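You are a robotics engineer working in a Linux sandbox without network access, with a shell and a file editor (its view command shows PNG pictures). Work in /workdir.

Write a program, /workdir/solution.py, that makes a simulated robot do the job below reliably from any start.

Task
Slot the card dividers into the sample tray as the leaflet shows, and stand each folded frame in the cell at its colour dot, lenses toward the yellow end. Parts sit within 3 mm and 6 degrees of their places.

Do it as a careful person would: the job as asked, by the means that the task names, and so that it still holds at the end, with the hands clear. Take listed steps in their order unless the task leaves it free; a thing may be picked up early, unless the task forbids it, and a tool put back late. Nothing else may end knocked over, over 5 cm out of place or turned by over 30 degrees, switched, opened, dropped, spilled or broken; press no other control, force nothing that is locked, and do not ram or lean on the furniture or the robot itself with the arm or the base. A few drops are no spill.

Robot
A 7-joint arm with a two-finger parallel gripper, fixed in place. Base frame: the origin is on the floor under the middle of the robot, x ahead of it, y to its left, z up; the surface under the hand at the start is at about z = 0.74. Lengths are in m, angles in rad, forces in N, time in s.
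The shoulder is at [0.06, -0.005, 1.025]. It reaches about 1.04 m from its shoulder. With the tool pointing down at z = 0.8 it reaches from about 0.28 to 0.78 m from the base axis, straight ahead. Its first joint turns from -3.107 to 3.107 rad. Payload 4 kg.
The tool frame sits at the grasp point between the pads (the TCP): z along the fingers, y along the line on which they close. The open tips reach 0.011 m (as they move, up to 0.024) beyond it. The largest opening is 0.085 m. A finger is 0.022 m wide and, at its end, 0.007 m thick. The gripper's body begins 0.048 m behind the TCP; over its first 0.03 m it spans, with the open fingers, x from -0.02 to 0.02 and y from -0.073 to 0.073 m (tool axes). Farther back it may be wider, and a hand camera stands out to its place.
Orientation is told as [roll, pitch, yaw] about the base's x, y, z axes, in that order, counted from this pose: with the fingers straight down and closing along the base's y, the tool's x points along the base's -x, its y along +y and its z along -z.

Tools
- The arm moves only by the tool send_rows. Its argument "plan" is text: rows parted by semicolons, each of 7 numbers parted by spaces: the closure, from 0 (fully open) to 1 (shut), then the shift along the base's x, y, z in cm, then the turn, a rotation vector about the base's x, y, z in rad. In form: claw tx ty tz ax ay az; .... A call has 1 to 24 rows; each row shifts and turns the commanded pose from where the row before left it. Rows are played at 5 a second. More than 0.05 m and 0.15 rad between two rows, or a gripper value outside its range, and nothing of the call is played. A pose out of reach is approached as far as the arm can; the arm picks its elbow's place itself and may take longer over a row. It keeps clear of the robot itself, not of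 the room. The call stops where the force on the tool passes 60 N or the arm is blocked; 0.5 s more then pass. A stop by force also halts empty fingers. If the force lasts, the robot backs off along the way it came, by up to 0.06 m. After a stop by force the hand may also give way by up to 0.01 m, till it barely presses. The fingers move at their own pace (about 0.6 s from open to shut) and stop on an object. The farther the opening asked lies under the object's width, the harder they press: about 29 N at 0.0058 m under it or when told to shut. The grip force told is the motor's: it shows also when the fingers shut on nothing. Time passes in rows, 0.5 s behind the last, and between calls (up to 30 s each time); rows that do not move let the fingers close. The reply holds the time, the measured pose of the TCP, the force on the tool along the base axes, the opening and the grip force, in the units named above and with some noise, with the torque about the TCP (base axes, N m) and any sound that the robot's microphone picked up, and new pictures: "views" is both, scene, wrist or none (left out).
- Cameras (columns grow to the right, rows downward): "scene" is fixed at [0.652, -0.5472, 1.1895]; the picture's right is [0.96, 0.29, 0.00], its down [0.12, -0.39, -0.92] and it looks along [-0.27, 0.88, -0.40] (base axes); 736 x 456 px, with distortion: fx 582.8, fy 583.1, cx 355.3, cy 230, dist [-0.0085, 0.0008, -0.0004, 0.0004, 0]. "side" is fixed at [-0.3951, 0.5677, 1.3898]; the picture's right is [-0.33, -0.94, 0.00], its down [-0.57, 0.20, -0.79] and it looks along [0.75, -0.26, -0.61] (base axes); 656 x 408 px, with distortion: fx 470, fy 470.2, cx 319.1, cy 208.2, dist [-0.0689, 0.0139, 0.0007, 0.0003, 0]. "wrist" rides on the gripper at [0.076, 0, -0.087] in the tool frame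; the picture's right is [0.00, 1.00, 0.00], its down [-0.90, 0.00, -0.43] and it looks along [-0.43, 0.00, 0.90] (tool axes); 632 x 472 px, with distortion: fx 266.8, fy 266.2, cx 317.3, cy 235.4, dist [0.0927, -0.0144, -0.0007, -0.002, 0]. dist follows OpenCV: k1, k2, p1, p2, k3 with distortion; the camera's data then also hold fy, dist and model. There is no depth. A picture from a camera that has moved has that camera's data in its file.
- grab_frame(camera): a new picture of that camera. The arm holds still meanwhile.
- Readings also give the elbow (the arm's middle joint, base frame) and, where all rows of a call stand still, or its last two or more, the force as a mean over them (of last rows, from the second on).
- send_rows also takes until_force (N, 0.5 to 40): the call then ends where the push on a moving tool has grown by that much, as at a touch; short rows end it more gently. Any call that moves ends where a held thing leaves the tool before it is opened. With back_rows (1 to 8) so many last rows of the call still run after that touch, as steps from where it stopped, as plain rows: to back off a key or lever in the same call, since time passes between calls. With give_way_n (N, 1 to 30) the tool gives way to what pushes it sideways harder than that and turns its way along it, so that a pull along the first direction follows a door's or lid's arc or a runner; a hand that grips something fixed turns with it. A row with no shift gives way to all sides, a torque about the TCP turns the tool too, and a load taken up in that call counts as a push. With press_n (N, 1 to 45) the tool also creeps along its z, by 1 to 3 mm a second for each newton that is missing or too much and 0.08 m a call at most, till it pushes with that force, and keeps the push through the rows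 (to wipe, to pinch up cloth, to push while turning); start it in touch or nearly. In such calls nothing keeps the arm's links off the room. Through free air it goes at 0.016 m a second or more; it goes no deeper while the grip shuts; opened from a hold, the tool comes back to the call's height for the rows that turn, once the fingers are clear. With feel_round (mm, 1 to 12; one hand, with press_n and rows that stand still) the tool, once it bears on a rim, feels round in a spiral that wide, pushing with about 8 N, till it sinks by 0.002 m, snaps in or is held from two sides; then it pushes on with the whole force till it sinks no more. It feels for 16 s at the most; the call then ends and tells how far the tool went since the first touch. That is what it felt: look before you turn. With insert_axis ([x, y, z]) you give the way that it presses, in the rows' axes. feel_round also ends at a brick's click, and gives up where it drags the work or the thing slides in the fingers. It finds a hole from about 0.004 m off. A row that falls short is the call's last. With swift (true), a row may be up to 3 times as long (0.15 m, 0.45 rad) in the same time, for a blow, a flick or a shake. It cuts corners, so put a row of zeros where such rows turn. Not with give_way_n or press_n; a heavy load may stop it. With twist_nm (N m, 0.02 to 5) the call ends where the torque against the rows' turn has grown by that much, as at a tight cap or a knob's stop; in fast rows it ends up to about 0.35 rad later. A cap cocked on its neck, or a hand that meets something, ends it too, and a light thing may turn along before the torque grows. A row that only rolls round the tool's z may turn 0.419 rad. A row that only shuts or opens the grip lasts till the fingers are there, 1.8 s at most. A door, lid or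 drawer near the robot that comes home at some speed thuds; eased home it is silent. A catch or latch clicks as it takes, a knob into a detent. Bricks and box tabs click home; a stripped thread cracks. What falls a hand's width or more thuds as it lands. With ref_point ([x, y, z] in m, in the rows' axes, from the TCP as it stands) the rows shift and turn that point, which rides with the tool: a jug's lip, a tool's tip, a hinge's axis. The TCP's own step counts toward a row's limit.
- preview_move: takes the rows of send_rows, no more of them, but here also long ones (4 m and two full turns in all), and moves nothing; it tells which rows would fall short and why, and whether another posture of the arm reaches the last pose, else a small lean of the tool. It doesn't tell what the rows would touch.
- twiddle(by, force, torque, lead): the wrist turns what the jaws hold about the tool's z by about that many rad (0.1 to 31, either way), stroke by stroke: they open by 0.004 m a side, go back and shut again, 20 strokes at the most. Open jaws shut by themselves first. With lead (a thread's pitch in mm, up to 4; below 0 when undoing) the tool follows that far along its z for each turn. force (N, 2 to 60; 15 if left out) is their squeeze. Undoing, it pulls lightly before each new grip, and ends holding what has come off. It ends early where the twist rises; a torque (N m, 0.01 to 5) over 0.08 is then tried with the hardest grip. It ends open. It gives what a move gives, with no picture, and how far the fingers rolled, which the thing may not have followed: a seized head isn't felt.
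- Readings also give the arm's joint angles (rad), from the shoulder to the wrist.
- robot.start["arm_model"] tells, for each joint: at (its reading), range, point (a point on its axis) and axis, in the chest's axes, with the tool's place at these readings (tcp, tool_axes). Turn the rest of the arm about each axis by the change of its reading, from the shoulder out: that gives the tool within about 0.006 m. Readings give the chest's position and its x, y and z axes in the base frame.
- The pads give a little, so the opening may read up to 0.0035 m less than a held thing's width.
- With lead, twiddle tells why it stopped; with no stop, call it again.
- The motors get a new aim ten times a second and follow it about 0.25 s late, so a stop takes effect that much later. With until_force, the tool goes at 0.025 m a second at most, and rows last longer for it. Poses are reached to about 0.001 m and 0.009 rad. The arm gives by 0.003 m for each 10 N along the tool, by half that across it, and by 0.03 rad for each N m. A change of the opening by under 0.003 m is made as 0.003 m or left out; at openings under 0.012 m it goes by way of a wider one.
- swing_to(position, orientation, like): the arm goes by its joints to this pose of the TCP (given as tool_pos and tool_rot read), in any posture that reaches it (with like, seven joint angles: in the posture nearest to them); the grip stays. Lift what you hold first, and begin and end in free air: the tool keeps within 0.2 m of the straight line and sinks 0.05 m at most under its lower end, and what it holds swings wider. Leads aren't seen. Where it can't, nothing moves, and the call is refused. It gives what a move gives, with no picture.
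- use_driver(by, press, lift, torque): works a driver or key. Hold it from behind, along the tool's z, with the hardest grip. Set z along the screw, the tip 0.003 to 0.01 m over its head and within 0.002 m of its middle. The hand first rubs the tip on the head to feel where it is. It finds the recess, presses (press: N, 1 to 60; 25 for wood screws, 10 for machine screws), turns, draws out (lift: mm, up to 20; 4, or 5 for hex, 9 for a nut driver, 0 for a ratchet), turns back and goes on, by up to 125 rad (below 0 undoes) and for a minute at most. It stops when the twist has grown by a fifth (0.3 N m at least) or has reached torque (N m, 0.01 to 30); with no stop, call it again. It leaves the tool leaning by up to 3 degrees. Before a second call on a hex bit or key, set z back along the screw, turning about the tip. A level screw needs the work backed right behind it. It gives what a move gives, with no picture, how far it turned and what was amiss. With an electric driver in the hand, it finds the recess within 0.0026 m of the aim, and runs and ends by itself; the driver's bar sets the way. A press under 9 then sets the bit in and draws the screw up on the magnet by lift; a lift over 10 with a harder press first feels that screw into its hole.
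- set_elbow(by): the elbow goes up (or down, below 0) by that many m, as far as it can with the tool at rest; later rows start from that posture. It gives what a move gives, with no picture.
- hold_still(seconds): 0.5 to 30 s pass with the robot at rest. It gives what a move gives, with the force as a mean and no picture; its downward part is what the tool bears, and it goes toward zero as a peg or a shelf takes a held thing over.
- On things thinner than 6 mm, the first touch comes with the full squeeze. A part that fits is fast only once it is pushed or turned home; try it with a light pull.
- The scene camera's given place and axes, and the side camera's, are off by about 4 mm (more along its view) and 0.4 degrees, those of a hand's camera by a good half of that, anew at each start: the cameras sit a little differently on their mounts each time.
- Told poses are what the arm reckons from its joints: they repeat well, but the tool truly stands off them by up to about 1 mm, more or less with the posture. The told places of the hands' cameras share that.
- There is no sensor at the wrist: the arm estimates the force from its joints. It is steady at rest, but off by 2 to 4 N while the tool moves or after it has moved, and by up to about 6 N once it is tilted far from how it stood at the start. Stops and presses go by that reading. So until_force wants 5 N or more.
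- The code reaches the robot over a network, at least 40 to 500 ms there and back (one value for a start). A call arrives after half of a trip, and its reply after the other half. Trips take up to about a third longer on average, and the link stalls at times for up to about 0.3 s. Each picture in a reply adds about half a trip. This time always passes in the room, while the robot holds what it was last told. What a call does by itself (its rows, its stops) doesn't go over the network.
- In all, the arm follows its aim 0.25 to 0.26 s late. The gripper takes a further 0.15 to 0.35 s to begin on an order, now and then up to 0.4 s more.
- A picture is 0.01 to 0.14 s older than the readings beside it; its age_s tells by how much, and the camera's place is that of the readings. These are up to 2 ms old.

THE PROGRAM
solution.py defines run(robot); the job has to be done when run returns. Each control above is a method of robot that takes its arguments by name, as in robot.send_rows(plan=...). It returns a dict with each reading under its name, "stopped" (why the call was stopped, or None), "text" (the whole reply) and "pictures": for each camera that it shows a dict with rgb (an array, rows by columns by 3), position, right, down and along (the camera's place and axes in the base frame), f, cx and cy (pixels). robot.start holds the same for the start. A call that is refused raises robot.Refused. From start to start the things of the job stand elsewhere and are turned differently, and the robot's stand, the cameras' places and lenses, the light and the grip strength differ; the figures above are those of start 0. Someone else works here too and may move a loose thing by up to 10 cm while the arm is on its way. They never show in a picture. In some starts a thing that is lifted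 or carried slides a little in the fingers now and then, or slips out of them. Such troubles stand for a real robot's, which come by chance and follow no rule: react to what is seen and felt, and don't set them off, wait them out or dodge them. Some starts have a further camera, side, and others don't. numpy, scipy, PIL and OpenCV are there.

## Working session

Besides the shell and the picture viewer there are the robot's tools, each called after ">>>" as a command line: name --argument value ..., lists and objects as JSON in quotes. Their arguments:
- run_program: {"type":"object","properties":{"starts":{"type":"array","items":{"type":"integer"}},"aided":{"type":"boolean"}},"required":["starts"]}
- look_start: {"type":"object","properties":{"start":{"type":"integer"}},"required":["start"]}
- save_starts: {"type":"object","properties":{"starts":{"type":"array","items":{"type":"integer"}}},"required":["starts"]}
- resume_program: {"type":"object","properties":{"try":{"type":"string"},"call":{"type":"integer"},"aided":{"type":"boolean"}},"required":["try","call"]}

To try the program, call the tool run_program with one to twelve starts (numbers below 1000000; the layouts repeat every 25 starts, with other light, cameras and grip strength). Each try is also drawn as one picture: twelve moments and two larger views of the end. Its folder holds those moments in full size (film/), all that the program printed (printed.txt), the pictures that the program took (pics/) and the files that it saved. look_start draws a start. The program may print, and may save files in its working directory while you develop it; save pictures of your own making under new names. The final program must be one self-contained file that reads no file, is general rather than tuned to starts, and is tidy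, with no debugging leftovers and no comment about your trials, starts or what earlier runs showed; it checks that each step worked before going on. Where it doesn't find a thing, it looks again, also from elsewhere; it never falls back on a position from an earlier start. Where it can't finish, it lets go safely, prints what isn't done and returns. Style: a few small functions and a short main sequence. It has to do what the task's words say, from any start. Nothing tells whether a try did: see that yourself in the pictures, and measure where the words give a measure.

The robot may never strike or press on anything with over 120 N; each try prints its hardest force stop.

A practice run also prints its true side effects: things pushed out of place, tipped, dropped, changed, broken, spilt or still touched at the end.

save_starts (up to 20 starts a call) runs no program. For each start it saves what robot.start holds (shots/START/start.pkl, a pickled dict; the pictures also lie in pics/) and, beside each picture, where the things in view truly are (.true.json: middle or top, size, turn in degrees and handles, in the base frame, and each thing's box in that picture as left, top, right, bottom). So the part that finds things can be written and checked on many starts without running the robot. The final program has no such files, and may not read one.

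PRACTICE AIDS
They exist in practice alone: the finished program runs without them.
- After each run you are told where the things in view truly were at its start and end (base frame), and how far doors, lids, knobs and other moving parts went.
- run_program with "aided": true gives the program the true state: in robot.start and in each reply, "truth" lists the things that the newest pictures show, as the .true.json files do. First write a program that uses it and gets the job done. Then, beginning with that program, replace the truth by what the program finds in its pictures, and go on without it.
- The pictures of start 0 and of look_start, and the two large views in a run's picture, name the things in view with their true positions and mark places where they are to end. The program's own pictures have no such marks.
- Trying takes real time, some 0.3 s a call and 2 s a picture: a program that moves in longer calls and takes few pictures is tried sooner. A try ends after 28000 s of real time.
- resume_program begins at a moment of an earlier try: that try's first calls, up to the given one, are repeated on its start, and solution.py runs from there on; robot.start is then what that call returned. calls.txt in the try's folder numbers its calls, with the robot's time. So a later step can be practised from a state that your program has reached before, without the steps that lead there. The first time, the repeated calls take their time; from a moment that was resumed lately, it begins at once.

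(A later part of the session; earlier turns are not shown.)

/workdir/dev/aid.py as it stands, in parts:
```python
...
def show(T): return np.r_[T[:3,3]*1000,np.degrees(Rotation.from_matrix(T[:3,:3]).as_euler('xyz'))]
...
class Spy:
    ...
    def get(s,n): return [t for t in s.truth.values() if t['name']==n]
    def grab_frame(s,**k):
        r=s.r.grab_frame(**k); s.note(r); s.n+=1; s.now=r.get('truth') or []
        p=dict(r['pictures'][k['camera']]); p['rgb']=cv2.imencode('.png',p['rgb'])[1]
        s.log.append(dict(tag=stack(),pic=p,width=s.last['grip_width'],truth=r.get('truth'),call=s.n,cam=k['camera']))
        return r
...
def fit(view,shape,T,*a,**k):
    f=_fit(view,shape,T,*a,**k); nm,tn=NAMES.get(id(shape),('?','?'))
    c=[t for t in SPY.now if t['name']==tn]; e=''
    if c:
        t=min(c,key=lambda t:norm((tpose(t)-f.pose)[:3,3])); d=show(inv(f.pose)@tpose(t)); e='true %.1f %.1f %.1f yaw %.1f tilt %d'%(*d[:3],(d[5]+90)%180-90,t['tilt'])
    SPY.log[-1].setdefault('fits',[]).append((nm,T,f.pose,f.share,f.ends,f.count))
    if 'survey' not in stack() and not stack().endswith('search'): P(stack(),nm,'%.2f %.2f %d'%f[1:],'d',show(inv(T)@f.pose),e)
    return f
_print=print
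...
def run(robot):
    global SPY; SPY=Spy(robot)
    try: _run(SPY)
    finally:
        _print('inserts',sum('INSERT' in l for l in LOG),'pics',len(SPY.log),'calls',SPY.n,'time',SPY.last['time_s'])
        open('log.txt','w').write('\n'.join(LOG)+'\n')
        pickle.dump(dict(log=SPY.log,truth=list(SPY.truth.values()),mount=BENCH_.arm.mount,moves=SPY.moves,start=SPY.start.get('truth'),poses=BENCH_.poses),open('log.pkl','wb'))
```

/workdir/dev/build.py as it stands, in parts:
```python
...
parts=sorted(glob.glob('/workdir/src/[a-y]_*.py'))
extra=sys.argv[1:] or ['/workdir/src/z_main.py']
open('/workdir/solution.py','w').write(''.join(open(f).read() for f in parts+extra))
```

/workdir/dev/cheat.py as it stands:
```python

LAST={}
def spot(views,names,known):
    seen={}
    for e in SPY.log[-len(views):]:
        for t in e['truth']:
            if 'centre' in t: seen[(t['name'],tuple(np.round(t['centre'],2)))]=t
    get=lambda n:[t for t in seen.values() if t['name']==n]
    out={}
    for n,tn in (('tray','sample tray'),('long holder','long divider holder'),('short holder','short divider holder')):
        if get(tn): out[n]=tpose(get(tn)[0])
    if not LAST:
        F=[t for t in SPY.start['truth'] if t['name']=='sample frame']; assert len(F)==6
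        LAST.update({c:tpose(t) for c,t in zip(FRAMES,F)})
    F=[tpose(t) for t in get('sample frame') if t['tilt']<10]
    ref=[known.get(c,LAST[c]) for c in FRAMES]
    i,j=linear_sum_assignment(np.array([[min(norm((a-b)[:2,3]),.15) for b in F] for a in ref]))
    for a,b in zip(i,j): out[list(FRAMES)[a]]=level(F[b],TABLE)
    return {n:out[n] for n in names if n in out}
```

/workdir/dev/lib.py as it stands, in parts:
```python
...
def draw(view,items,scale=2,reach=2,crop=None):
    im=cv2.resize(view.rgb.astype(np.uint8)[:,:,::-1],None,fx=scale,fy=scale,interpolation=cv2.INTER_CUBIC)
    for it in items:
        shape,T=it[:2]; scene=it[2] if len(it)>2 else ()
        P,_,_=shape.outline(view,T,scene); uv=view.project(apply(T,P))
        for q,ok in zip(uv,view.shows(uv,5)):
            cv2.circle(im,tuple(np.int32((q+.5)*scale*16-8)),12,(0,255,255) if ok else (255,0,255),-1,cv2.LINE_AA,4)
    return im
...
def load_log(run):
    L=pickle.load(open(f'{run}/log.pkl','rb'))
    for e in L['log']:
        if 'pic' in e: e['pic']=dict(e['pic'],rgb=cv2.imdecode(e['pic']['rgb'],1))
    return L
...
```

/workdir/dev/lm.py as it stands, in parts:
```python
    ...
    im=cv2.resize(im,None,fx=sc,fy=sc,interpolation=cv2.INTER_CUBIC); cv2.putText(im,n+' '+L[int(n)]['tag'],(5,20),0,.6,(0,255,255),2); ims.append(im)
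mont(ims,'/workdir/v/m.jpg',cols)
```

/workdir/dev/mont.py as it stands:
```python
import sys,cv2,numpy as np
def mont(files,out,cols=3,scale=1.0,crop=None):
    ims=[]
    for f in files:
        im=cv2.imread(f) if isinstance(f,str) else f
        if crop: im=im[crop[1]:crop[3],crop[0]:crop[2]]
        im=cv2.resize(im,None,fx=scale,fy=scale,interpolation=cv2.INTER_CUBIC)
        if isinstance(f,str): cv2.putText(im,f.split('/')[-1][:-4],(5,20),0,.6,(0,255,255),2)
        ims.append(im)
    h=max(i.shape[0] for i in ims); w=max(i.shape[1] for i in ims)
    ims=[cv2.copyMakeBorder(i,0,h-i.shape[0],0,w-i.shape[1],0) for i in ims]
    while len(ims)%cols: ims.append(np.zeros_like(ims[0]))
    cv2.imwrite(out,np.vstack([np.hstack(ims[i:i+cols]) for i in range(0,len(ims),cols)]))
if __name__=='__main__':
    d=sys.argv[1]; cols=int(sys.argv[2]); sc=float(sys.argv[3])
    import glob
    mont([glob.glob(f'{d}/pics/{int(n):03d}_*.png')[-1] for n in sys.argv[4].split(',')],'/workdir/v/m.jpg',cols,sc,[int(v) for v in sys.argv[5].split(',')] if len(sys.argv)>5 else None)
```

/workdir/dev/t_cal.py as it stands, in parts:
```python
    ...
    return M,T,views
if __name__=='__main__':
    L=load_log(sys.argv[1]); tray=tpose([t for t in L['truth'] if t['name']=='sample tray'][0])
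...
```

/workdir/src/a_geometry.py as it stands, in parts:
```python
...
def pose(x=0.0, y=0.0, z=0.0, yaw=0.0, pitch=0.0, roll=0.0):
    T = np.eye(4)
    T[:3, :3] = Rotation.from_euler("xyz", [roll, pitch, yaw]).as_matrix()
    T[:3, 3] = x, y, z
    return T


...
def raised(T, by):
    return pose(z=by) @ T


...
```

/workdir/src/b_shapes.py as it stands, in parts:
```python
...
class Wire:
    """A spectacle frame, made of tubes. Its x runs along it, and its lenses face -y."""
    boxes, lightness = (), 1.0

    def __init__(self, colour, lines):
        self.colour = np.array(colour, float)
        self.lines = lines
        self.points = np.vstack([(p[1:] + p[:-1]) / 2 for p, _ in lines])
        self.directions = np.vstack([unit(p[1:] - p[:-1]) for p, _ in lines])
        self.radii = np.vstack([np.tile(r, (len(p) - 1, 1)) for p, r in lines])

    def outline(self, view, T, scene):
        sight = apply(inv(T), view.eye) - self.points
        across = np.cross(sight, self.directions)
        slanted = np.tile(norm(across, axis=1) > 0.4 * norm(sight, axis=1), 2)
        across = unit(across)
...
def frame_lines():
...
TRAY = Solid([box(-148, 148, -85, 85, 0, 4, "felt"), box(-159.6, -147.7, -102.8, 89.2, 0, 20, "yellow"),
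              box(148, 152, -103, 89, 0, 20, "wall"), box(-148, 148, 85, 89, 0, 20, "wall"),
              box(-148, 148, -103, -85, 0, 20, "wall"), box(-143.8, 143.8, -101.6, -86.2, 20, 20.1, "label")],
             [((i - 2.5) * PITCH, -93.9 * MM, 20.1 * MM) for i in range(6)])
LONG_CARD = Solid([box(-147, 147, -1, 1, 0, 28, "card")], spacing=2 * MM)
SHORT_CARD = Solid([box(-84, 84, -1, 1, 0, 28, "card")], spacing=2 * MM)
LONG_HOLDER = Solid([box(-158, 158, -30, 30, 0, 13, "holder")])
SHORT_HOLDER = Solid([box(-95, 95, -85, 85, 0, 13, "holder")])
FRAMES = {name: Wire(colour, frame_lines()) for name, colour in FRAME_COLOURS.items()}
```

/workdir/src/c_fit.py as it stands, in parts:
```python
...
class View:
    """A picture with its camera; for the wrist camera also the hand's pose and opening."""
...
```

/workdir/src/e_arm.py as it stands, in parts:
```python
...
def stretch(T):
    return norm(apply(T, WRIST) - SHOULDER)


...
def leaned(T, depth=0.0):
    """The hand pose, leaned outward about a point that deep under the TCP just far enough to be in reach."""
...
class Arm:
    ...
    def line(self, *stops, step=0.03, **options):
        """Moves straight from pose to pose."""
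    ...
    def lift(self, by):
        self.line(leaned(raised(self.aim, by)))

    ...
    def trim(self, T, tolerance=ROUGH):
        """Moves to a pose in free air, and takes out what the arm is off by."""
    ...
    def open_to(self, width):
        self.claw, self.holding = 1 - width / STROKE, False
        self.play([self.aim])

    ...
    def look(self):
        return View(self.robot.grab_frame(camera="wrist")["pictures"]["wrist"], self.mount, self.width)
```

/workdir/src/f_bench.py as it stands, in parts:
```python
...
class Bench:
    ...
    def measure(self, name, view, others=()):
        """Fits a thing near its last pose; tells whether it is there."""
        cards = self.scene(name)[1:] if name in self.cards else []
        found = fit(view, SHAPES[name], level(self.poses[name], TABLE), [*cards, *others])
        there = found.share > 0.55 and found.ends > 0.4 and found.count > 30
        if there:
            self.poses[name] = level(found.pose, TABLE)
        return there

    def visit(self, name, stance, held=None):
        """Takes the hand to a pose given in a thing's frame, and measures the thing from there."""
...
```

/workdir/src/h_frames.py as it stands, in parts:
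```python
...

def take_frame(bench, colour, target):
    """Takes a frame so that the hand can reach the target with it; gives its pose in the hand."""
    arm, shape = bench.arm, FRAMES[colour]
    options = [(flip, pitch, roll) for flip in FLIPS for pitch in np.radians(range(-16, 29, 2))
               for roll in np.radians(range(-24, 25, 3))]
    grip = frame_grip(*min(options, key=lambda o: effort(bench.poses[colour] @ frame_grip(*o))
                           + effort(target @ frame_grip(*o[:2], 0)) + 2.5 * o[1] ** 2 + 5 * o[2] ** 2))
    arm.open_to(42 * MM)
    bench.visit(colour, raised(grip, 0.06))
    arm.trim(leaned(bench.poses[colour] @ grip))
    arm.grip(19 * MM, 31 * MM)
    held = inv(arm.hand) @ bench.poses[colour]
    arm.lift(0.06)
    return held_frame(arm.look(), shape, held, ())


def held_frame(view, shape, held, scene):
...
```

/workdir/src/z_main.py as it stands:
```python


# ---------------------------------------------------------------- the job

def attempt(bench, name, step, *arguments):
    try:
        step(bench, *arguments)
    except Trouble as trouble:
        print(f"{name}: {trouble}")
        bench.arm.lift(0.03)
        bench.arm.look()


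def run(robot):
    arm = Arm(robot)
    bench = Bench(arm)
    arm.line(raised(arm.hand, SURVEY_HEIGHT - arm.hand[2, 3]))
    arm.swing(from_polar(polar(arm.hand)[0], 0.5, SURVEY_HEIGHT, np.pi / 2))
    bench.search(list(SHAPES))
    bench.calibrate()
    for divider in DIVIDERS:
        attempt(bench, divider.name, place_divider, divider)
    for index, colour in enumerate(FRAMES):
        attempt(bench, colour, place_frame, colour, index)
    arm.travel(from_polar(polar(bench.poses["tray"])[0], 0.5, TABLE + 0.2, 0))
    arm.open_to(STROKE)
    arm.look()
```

```bash
cd /workdir; cut -c1-190 runs/009_start0/log.txt | sed -n '1,52p;75,150p'
```

```text
31 12 take_card/visit lhold 1.00 1.00 130 d [-0.98  1.02  1.    0.   -0.07 -0.11] true 1.0 -1.0 -1.0 yaw 0.1 tilt 0
33 13 take_card lcard 0.95 1.00 199 d [ 0.45 -0.09  0.07  0.    0.01  0.01] true 0.5 -0.1 -0.1 yaw 0.1 tilt 0
35 13 take_card/pinch_card/grip/open_to z 39.5 F [-0.5, 0.8, 0.8] w 2.2 None 
36 13 INSERT lcard [ 0. 75.]
39 14 insert_card/insert_card/visit tray 0.99 0.94 247 d [-0.56 -0.8  -0.01 -0.04  0.02 -0.03] true 0.3 0.7 0.0 yaw 0.4 tilt 0
39 14 insert_card/insert_card lcard 0.95 1.00 115 d [-0.06 -0.21  0.17  0.    0.08 -0.21] true -0.7 0.7 -0.7 yaw -0.0 tilt 0
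41 15 insert_card/insert_card tray 0.98 1.00 142 d [ 0.17  0.53  0.63 -0.1  -0.05  0.06] true 0.1 0.1 -0.6 yaw 0.4 tilt 0
41 15 insert_card/insert_card lcard 0.92 1.00 117 d [-0.    0.07  0.17 -0.    0.07 -0.01] true -1.1 0.5 -6.0 yaw 0.0 tilt 2
44 15 insert_card/insert_card/feel z 47.0 F [-2.0, 0.6, 0.4] w 2.2 None 
48 16 inspect_card/visit tray 0.79 0.84 281 d [-0.09  0.25  0.29 -0.08  0.03 -0.03] true 0.2 -0.1 -0.3 yaw 0.4 tilt 0
48 16 inspect_card lcard 0.85 1.00 145 d [-0.14  0.79  0.33  0.35  0.19  0.02] true -0.5 0.2 -0.3 yaw 0.4 tilt 0
48 16 inspect_card lcard 0.91 1.00 198 d [-0.16  1.4  -6.72  2.08  3.14  0.04] true -0.8 -0.5 -0.8 yaw 0.4 tilt 0
48 16 inspect_card lcard 0.89 0.50 229 d [ 0.58  1.23 -6.39  2.1  -2.83 -0.01] true -0.9 -0.3 -1.1 yaw 0.4 tilt 0
48 16 inspect_card lcard 0.07 0.00 18 d [ 0.07  0.66 -3.03 -0.24 -0.39  0.01] true -0.8 0.3 -12.0 yaw 0.4 tilt 0
51 17 take_card/visit lhold 1.00 1.00 140 d [ 0.39 -0.49  0.91  0.   -0.04 -0.05] true 0.6 -0.5 -0.9 yaw 0.2 tilt 0
54 18 take_card lcard 0.85 1.00 177 d [ 0.   -0.12  0.06  0.    0.01 -0.05] true 0.0 -0.5 -0.1 yaw 0.2 tilt 0
57 18 take_card/pinch_card/grip/open_to z 39.6 F [-0.1, 0.5, 1.2] w 2.2 None 
58 18 INSERT lcard [  0. -75.]
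61 19 insert_card/insert_card/visit tray 0.98 0.91 182 d [ 0.46  0.42  0.34 -0.04 -0.06  0.01] true -0.2 -0.5 -0.3 yaw 0.4 tilt 0
61 19 insert_card/insert_card lcard 0.82 1.00 99 d [ 0.76 -0.    0.16  0.    0.07 -0.17] true -2.0 0.3 -28.9 yaw -0.1 tilt 8
63 20 insert_card/insert_card tray 0.99 1.00 115 d [ 0.26 -0.11  0.55 -0.05 -0.05 -0.02] true -0.5 -0.4 -0.6 yaw 0.4 tilt 0
63 20 insert_card/insert_card lcard 0.80 1.00 101 d [ 0.09 -0.04  0.16  0.    0.07  0.  ] true -1.5 0.2 -12.6 yaw -0.3 tilt 2
70 20 insert_card/insert_card/feel z 48.1 F [-3.9, 1.1, 2.6] w 2.2 None 
74 21 inspect_card/visit tray 0.84 0.94 349 d [-0.26  0.08  0.31 -0.04 -0.06  0.02] true 0.5 0.2 -0.3 yaw 0.4 tilt 0
74 21 inspect_card lcard 0.87 1.00 242 d [-0.49 -0.3   0.39  0.87  0.16  0.03] true -0.0 0.3 -0.4 yaw 0.4 tilt 0
74 21 inspect_card lcard 0.65 0.25 191 d [-0.26 -1.08 -5.72 -4.61  2.51 -0.24] true -0.6 1.2 -1.7 yaw 0.7 tilt 0
74 21 inspect_card lcard 0.57 0.50 166 d [ 0.66 -2.12 -3.74 -4.95 -1.87  0.41] true -0.9 2.4 -3.5 yaw -0.1 tilt 0
74 21 inspect_card lcard 0.12 0.00 25 d [-0.28 -0.51  4.01 -0.57 -0.22  0.03] true -0.3 0.7 -19.0 yaw 0.4 tilt 0
77 22 take_card/visit shold 0.98 1.00 82 d [ 0.63  1.04  0.52 -0.    0.    0.31] true -0.6 -1.0 -0.5 yaw -0.3 tilt 0
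80 23 take_card scard 0.89 0.50 157 d [ 0.25  0.12  0.1  -0.   -0.01 -0.06] true 0.7 0.1 -0.1 yaw -0.3 tilt 0
82 23 take_card/pinch_card/grip/open_to z 39.5 F [-0.8, -0.2, 0.8] w 2.2 None 
83 23 INSERT scard [-99.4   0. ]
85 24 insert_card/insert_card/visit tray 1.00 1.00 236 d [ 0.11  0.05  0.63 -0.05 -0.03 -0.05] true 0.4 0.1 -0.6 yaw 0.4 tilt 0
85 24 insert_card/insert_card scard 0.95 1.00 122 d [ 0.18  0.1   0.19 -0.    0.02 -0.15] true 0.9 0.4 0.1 yaw 0.1 tilt 0
87 25 insert_card/insert_card tray 0.98 1.00 106 d [ 0.15 -0.01  0.44 -0.03  0.04  0.08] true 0.2 0.1 -0.4 yaw 0.4 tilt 0
87 25 insert_card/insert_card scard 0.79 1.00 100 d [-0.15  0.03  0.17 -0.    0.01  0.07] true 1.1 0.1 -0.2 yaw -0.5 tilt 0
91 25 insert_card/insert_card/feel z 39.7 F [-0.9, 0.3, 0.1] w 2.2 None 
95 26 inspect_card/visit tray 0.88 0.85 233 d [ 0.38 -0.88  0.34 -0.04 -0.04 -0.22] true -0.1 1.0 -0.3 yaw 0.6 tilt 0
95 26 inspect_card scard 0.90 0.79 92 d [-0.5   0.58  0.38  0.61  0.02 -0.01] true 1.1 0.1 -0.4 yaw 0.6 tilt 0
95 26 inspect_card scard 0.90 0.79 92 d [-1.11  0.55 -7.    0.6   5.05 -0.04] true 1.1 0.2 -0.4 yaw 0.6 tilt 0
95 26 inspect_card scard 0.91 0.79 93 d [ 0.14  0.56 -7.1   0.57 -5.01  0.02] true 1.1 0.2 -0.4 yaw 0.6 tilt 0
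95 26 inspect_card scard 0.18 0.48 14 d [ 0.25  0.43 -3.64 -0.13 -2.54  0.01] true -0.1 0.3 -11.4 yaw 0.6 tilt 0
98 27 take_card/visit shold 1.00 1.00 85 d [-0.32 -0.31  0.41 -0.    0.01 -0.02] true -0.3 -0.7 -0.4 yaw -0.3 tilt 0
101 28 take_card scard 0.78 1.00 138 d [-0.03 -0.11  0.11  0.   -0.01 -0.23] true 0.2 0.1 -0.1 yaw -0.1 tilt 0
103 28 take_card/pinch_card/grip/open_to z 40.1 F [-1.0, 0.0, 0.2] w 2.2 None 
104 28 take_card/lift z 90.1 F [-1.7, -0.6, -0.2] w 0.0 stopped in row 2: the held thing left the tool; the commanded pose is now the measured one 
104 28 PRINT short divider 2: it slipped out of the fingers
109 30 take_card/visit shold 1.00 1.00 126 d [ 0.52  0.01  0.69 -0.   -0.02 -0.1 ] true -0.8 -0.7 -0.7 yaw -0.2 tilt 0
111 31 take_card scard 0.69 0.50 121 d [ 0.52 -0.28  0.1   0.   -0.01 -0.15] true 0.3 1.0 -0.1 yaw -0.0 tilt 0
113 31 take_card/pinch_card/grip/open_to z 39.8 F [0.2, -0.8, -0.2] w 2.2 None 
114 31 INSERT scard [0. 0.]
116 32 insert_card/insert_card/visit tray 0.96 0.95 253 d [-0.52  0.56  0.3   0.   -0.07  0.2 ] true 0.4 0.4 -0.3 yaw 0.4 tilt 0
145 39 inspect_card scard 0.18 0.50 14 d [ 0.41  0.52 -3.97 -0.41 -3.43 -0.02] true -0.7 0.1 -11.0 yaw 0.2 tilt 0
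148 40 take_card/visit shold 1.00 1.00 131 d [-0.19 -0.13  0.57  0.01  0.   -0.  ] true -0.5 -0.4 -0.6 yaw -0.2 tilt 0
150 41 take_card scard 0.89 1.00 158 d [-0.    0.16  0.11 -0.   -0.01 -0.07] true 0.7 0.4 -0.1 yaw -0.1 tilt 0
152 41 take_card/pinch_card/grip/open_to z 39.8 F [-0.5, 0.8, -0.5] w 2.2 None 
153 41 INSERT scard [99.4  0. ]
155 42 insert_card/insert_card/visit tray 0.98 0.97 155 d [ 0.81  0.59 -0.05 -0.   -0.03 -0.3 ] true 0.7 0.1 0.1 yaw 0.5 tilt 0
155 42 insert_card/insert_card scard 0.83 1.00 106 d [ 0.06 -0.06  0.18  0.    0.02  0.11] true 1.0 0.0 0.1 yaw 0.1 tilt 0
157 43 insert_card/insert_card tray 0.95 0.92 89 d [-0.13  0.11  0.22 -0.01 -0.02  0.16] true 0.8 0.0 -0.2 yaw 0.3 tilt 0
157 43 insert_card/insert_card scard 0.80 1.00 99 d [-0.14  0.    0.16 -0.    0.02  0.04] true 1.0 -0.2 -0.0 yaw -0.5 tilt 0
162 43 insert_card/insert_card/feel z 54.0 F [-0.9, 0.7, 0.8] w 2.2 stopped in row 7: the force on the tool changed by as much as was asked; the commanded pose now lies on the ro 
166 44 inspect_card/visit tray 0.88 0.83 222 d [ 0.52 -0.47  0.13 -0.05 -0.   -0.01] true 0.3 0.5 -0.1 yaw 0.4 tilt 0
166 44 inspect_card scard 0.85 0.85 96 d [ 0.09 -0.19 -0.13 -0.36 -0.24  0.  ] true 0.6 0.1 0.1 yaw -0.6 tilt 0
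166 44 inspect_card scard 0.85 0.79 96 d [-0.58 -0.13 -7.5  -0.3   4.77  0.05] true 0.6 -0.0 0.0 yaw -0.7 tilt 0
166 44 inspect_card scard 0.84 0.85 95 d [ 0.78 -0.16 -7.53 -0.32 -5.25 -0.03] true 0.5 0.0 0.1 yaw -0.6 tilt 0
166 44 inspect_card scard 0.14 0.41 12 d [ 0.38 -0.21 -1.92 -0.06 -0.97  0.01] true 0.1 0.1 -13.1 yaw -0.6 tilt 0
169 45 place_frame/take_frame/visit black 0.78 0.20 349 d [-1.75 -0.61 -0.64 -0.09 -0.    0.09] true 1.7 0.6 0.6 yaw -0.1 tilt 0
169 45 PRINT SEARCH ['black'] 0
191 55 place_frame/take_frame/visit black 0.78 0.20 348 d [-1.71 -0.69 -0.66 -0.09 -0.01  0.05] true 1.7 0.7 0.7 yaw -0.0 tilt 0
191 55 PRINT SEARCH ['black'] 1
213 65 place_frame/take_frame/visit black 0.77 0.30 346 d [-1.88 -0.8  -0.51 -0.08 -0.01  0.06] true 1.9 0.8 0.5 yaw -0.1 tilt 0
213 65 PRINT SEARCH ['black'] 2
235 75 place_frame/take_frame/visit black 0.77 0.20 354 d [-1.26 -0.69 -0.68 -0.09 -0.    0.09] true 1.3 0.7 0.7 yaw -0.1 tilt 0
235 75 PRINT black: the black was not found
240 77 place_frame/take_frame/visit red 0.90 0.70 422 d [-0.95  0.08 -0.44 -0.13  0.   -0.33] true 0.9 -0.1 0.4 yaw 0.3 tilt 0
243 77 place_frame/take_frame/grip/open_to z 48.2 F [-1.0, 0.9, -0.6] w 24.1 None 
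245 78 place_frame/take_frame/held_frame red 0.97 0.73 336 d [ 0.55 -0.58 -0.25 -0.12 -0.56  1.59] true 0.3 0.4 0.4 yaw -0.3 tilt 0
245 78 place_frame/take_frame/held_frame red 0.97 0.73 336 d [ 0.55 -0.51 -0.26 -0.01 -0.57  1.59] true 0.3 0.4 0.4 yaw -0.3 tilt 0
247 79 place_frame/visit tray 0.88 0.92 120 d [ 0.25  0.29  0.79 -0.02 -0.01 -0.15] true 0.0 0.2 -0.8 yaw 0.5 tilt 0
247 79 place_frame/held_frame red 0.86 0.36 301 d [-0.29  0.22 -0.16  0.14  0.39  0.96] true 0.9 0.1 0.5 yaw 0.4 tilt 1
247 79 place_frame/held_frame red 0.86 0.36 301 d [-0.32  0.23 -0.18  0.14  0.43  0.96] true 0.9 0.1 0.5 yaw 0.4 tilt 1
252 79 place_frame/feel z 52.4 F [-0.2, 0.1, 0.7] w 24.1 None 
255 80 place_frame tray 0.93 0.93 157 d [-0.39 -0.01  0.9  -0.02 -0.03  0.04] true 0.4 0.2 -0.9 yaw 0.5 tilt 0
255 80 place_frame red 0.73 0.30 296 d [-0.55  0.26 -0.46  0.02 -0.01  0.22] true 1.1 0.5 0.5 yaw 0.2 tilt 0
258 81 place_frame/take_frame/visit brown 0.74 0.50 331 d [-1.42 -0.98 -0.55 -0.07 -0.01 -0.55] true 1.4 1.0 0.5 yaw 0.6 tilt 0
261 81 place_frame/take_frame/grip/open_to z 48.1 F [-1.0, -0.1, 0.3] w 24.1 None 
263 82 place_frame/take_frame/held_frame brown 0.96 0.64 328 d [ 0.66 -0.44 -0.12  0.16 -0.28  1.84] true 0.2 0.5 0.4 yaw -0.3 tilt 1
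263 82 place_frame/take_frame/held_frame brown 0.96 0.64 328 d [ 0.63 -0.54 -0.11 -0.02 -0.24  1.84] true 0.3 0.5 0.4 yaw -0.3 tilt 1
265 83 place_frame/visit tray 0.94 0.98 190 d [ 0.09 -0.4   0.53  0.06  0.01 -0.06] true 0.3 0.6 -0.5 yaw 0.5 tilt 0
265 83 place_frame/held_frame brown 0.88 0.55 268 d [-2.73  0.89 -0.96  0.26 -1.48  4.42] true -0.7 0.7 -0.2 yaw -0.2 tilt 1
265 83 place_frame/held_frame brown 0.89 0.55 269 d [-2.75  0.88 -0.94  0.24 -1.45  4.42] true -0.7 0.7 -0.2 yaw -0.2 tilt 1
267 83 place_frame/feel z 52.4 F [-0.3, -0.1, 0.5] w 23.7 None 
270 84 place_frame tray 0.96 0.97 239 d [ 0.03 -0.06  0.33 -0.03 -0.04  0.15] true 0.3 0.7 -0.3 yaw 0.4 tilt 0
270 84 place_frame brown 0.71 0.33 257 d [ 0.14  0.79 -0.29 -0.07 -0.02  0.  ] true 1.4 0.3 0.3 yaw 0.4 tilt 0
273 85 place_frame/take_frame/visit blue 0.67 0.30 304 d [-2.11 -0.12 -0.2  -0.01 -0.   -0.55] true 2.1 0.1 0.2 yaw 0.6 tilt 0
273 85 PRINT SEARCH ['blue'] 0
295 95 place_frame/take_frame/visit blue 0.64 0.40 296 d [-1.62 -0.22 -0.26 -0.02  0.01 -0.51] true 1.6 0.2 0.3 yaw 0.5 tilt 0
295 95 PRINT SEARCH ['blue'] 1
318 105 place_frame/take_frame/visit blue 0.65 0.30 289 d [-2.28 -0.03 -0.2  -0.04 -0.   -0.57] true 2.3 0.0 0.2 yaw 0.6 tilt 0
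318 105 PRINT SEARCH ['blue'] 2
340 115 place_frame/take_frame/visit blue 0.67 0.60 304 d [-2.35 -0.04 -0.3  -0.04  0.   -0.52] true 2.3 0.1 0.3 yaw 0.5 tilt 0
343 115 place_frame/take_frame/grip/open_to z 47.9 F [-0.7, -1.6, -0.1] w 24.1 None 
345 116 place_frame/take_frame/held_frame blue 0.94 0.73 322 d [ 1.49 -0.44  0.02  0.25 -0.36  1.58] true 1.0 0.5 0.1 yaw -0.1 tilt 0
345 116 place_frame/take_frame/held_frame blue 0.94 0.73 321 d [ 1.48 -0.56  0.05  0.03 -0.35  1.58] true 1.0 0.5 0.1 yaw -0.1 tilt 0
347 117 place_frame/visit tray 0.91 0.93 189 d [-0.22 -0.05  0.2  -0.   -0.02  0.08] true 0.5 0.7 -0.2 yaw 0.3 tilt 0
347 117 place_frame/held_frame blue 0.81 0.45 282 d [ 0.15  0.16 -0.52  0.12 -0.15  1.06] true -0.2 0.7 -0.1 yaw 0.0 tilt 1
347 117 place_frame/held_frame blue 0.81 0.45 281 d [ 0.14  0.18 -0.53  0.16 -0.13  1.05] true -0.2 0.7 -0.1 yaw 0.1 tilt 1
351 117 place_frame/feel z 52.2 F [-0.2, 0.2, 0.3] w 24.1 None 
354 118 place_frame tray 0.95 0.95 222 d [ 0.12  0.42  0.49  0.   -0.03 -0.11] true 0.4 0.3 -0.5 yaw 0.4 tilt 0
354 118 place_frame blue 0.52 0.30 223 d [-0.55  0.95 -0.32  0.   -0.01 -0.22] true 0.5 0.2 0.3 yaw 0.6 tilt 0
358 119 place_frame/take_frame/visit pink 0.86 0.80 394 d [ 0.33 -0.14  0.55 -0.07 -0.02  0.19] true -0.3 0.1 -0.5 yaw -0.2 tilt 0
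360 119 place_frame/take_frame/grip/open_to z 49.0 F [1.0, -2.0, -0.7] w 24.4 None 
362 120 place_frame/take_frame/held_frame pink 0.61 0.82 216 d [-5.82 -0.86  3.15 -2.21  9.15  2.07] true 7.0 2.1 -13.5 yaw -0.7 tilt 7
362 120 place_frame/take_frame/held_frame pink 0.61 0.82 217 d [-5.83 -1.06  3.21 -2.62  9.18  2.  ] true 7.0 2.1 -13.5 yaw -0.7 tilt 7
365 121 place_frame/visit tray 0.84 0.87 147 d [-0.05 -0.1  -0.15  0.04 -0.07  0.03] true 0.5 0.4 0.1 yaw 0.4 tilt 0
365 121 place_frame/held_frame pink 0.43 0.55 151 d [ 12.95   2.72 -10.01   4.06  -8.65  -1.04] true -9.0 -1.7 1.6 yaw 0.6 tilt 5
365 121 place_frame/held_frame pink 0.58 0.27 194 d [ 4.14 -0.1  -3.62  0.74 -1.07  0.56] true -0.4 -0.8 -6.0 yaw -0.4 tilt 5
368 121 place_frame/feel z 57.0 F [-2.5, -1.6, 4.9] w 24.1 None 
371 122 place_frame tray 0.93 0.96 229 d [ 0.19 -0.39 -0.22  0.05 -0.08  0.  ] true 0.3 0.8 0.2 yaw 0.4 tilt 0
371 122 place_frame pink 0.26 0.36 103 d [ 2.05 -0.88 -0.14  0.03  0.01  1.45] true -1.7 1.8 0.1 yaw -1.1 tilt 0
371 122 PRINT pink: it is not at its place
376 124 place_frame/take_frame/visit green 0.49 0.20 227 d [-3.34 -0.02  0.04  0.02 -0.01 -0.57] true 3.3 0.1 -0.0 yaw 0.6 tilt 0
376 124 PRINT SEARCH ['green'] 0
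398 134 place_frame/take_frame/visit green 0.53 0.40 239 d [-3.17 -0.11  0.09  0.   -0.01 -0.52] true 3.2 0.1 -0.1 yaw 0.5 tilt 0
398 134 PRINT SEARCH ['green'] 1
421 144 place_frame/take_frame/visit green 0.52 0.40 235 d [-4.05 -0.16  0.13  0.01 -0.02 -0.51] true 4.0 0.2 -0.1 yaw 0.5 tilt 0
421 144 PRINT SEARCH ['green'] 2
```

```bash
cd /workdir/dev; cat > sf.py <<'E'
from lib import *
# sf.py RUN n1,n2 [scale] [crop]: draws last fit(s) in picture
SH={'tray':TRAY,'lcard':LONG_CARD,'scard':SHORT_CARD,'lhold':LONG_HOLDER,'shold':SHORT_HOLDER,**FRAMES}
def view_of(L,n):
    e=L['log'][n]; return View(e['pic'],L['mount'],e['width'])
if __name__=='__main__':
    L=load_log(glob.glob(f'/workdir/runs/{sys.argv[1]}*')[0]); sc=float(sys.argv[3]) if len(sys.argv)>3 else 1.5; ims=[]
    for n in map(int,sys.argv[2].split(',')):
        v=view_of(L,n); best={}
        for nm,T0,T,share,ends,count in L['log'][n].get('fits',[]):
            if nm in SH and share>best.get(nm,(0,))[0]: best[nm]=(share,T)
        im=draw(v,[(SH[k],T) for k,(s,T) in best.items() if k!='tray' or len(best)==1],sc)
        if len(sys.argv)>4: a,b,c,d=[int(int(x)*sc) for x in sys.argv[4].split(',')]; im=im[b:d,a:c].copy()
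        cv2.putText(im,str(n),(5,20),0,.6,(0,255,255),2); ims.append(im)
    mont(ims,'/workdir/v/m.jpg',min(2,len(ims)))
E
python3 sf.py 009 124,85,122,120 1.7 100,60,540,400
```

```text
(no output)
```

View /workdir/v/m.jpg

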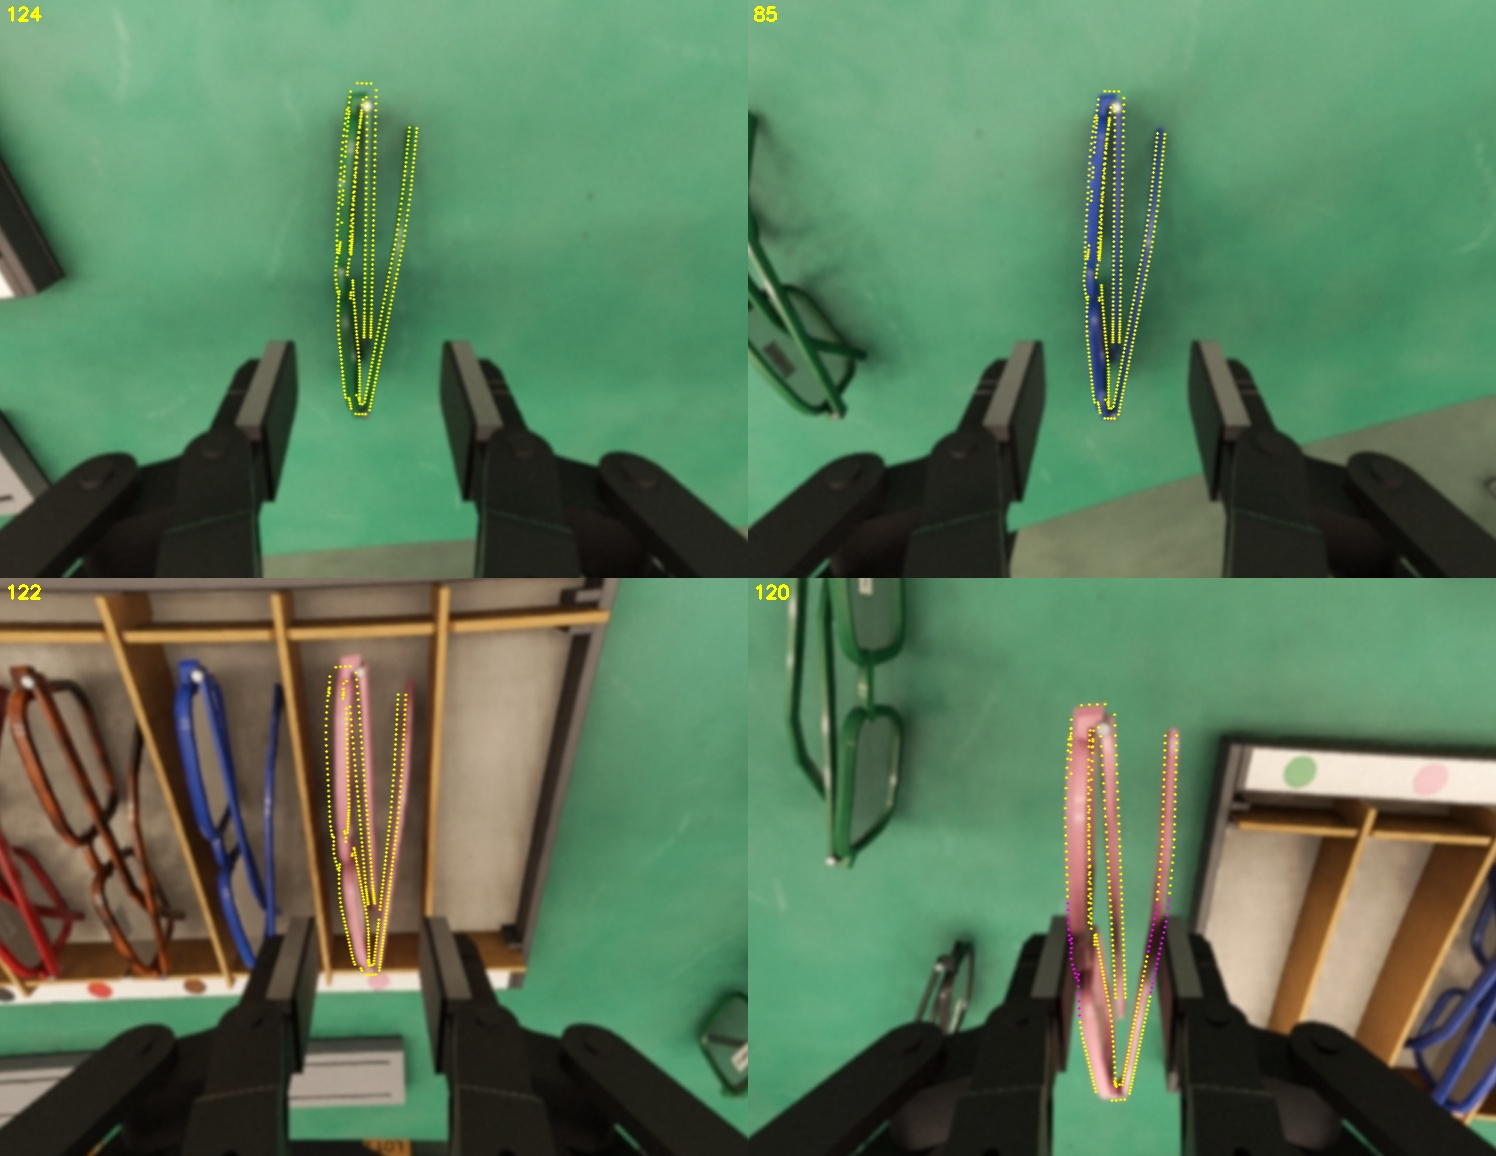

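```bash
cd /workdir; python3 - <<'E'
p='src/b_shapes.py'; s=open(p).read()
s=s.replace('''    boxes, lightness = (), 1.0

    def __init__(self, colour, lines):
        self.colour = np.array(colour, float)
        self.lines = lines
''','''    boxes = ()

    def __init__(self, colour, lightness, lines):
        self.colour, self.lightness = np.array(colour, float), lightness
''')
s=s.replace("Wire(colour, frame_lines())",'Wire(colour, 1.0 if name == "green" else 0.2, frame_lines())')
open(p,'w').write(s)
p='src/f_bench.py'; s=open(p).read()
s=s.replace("there = found.share > 0.55 and found.ends > 0.4 and found.count > 30","there = found.share > 0.45 and found.ends > 0.25 and found.count > 30")
open(p,'w').write(s)
p='src/h_frames.py'; s=open(p).read()
s=s.replace('''    bench.visit(colour, raised(grip, 0.06))
    arm.trim(leaned(bench.poses[colour] @ grip))
''','''    bench.visit(colour, aside(bench.poses[colour], grip))
    arm.line(leaned(raised(bench.poses[colour] @ grip, 0.04)))
    arm.trim(leaned(bench.poses[colour] @ grip))
''')
s=s.replace('''def take_frame(''','''def aside(T, grip):
    """A stance over a frame and to one side of it, from where its rims show."""
    return min((pose(0, y, 0.06) @ grip for y in (0.055, -0.055)), key=lambda stance: stretch(T @ stance))


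def take_frame(''')
s=s.replace('''    arm.lift(0.06)
    view = arm.look()
    bench.measure("tray", view)
''','''    arm.lift(0.04)
    view = bench.visit("tray", place @ aside(bench.poses["tray"] @ place, inv(held)))
''')
s=s.replace("-0.0335","-0.036")
open(p,'w').write(s)
p='src/z_main.py'; s=open(p).read()
s=s.replace('''        bench.arm.lift(0.03)
        bench.arm.look()
''','''        bench.arm.open_to(0.03)
        bench.arm.lift(0.1)
        bench.arm.look()
        bench.arm.robot.grab_frame(camera="scene")
''')
open(p,'w').write(s)
p='dev/aid.py'; s=open(p).read()
s=s.replace('''        _print('inserts',''','''        for t in SPY.now+[t for e in SPY.log if e['cam']=='scene' for t in e['truth'] or []]:
            if t.get('tilt',0)>12: _print('TILTED',t['name'],t['centre'],t['yaw'],t['tilt'],t['foot_top_z'])
        _print('inserts',''')
open(p,'w').write(s)
E
python3 dev/build.py src/z_main.py dev/aid.py dev/cheat.py; python3 -c "import solution"
```

```text
(no output)
```

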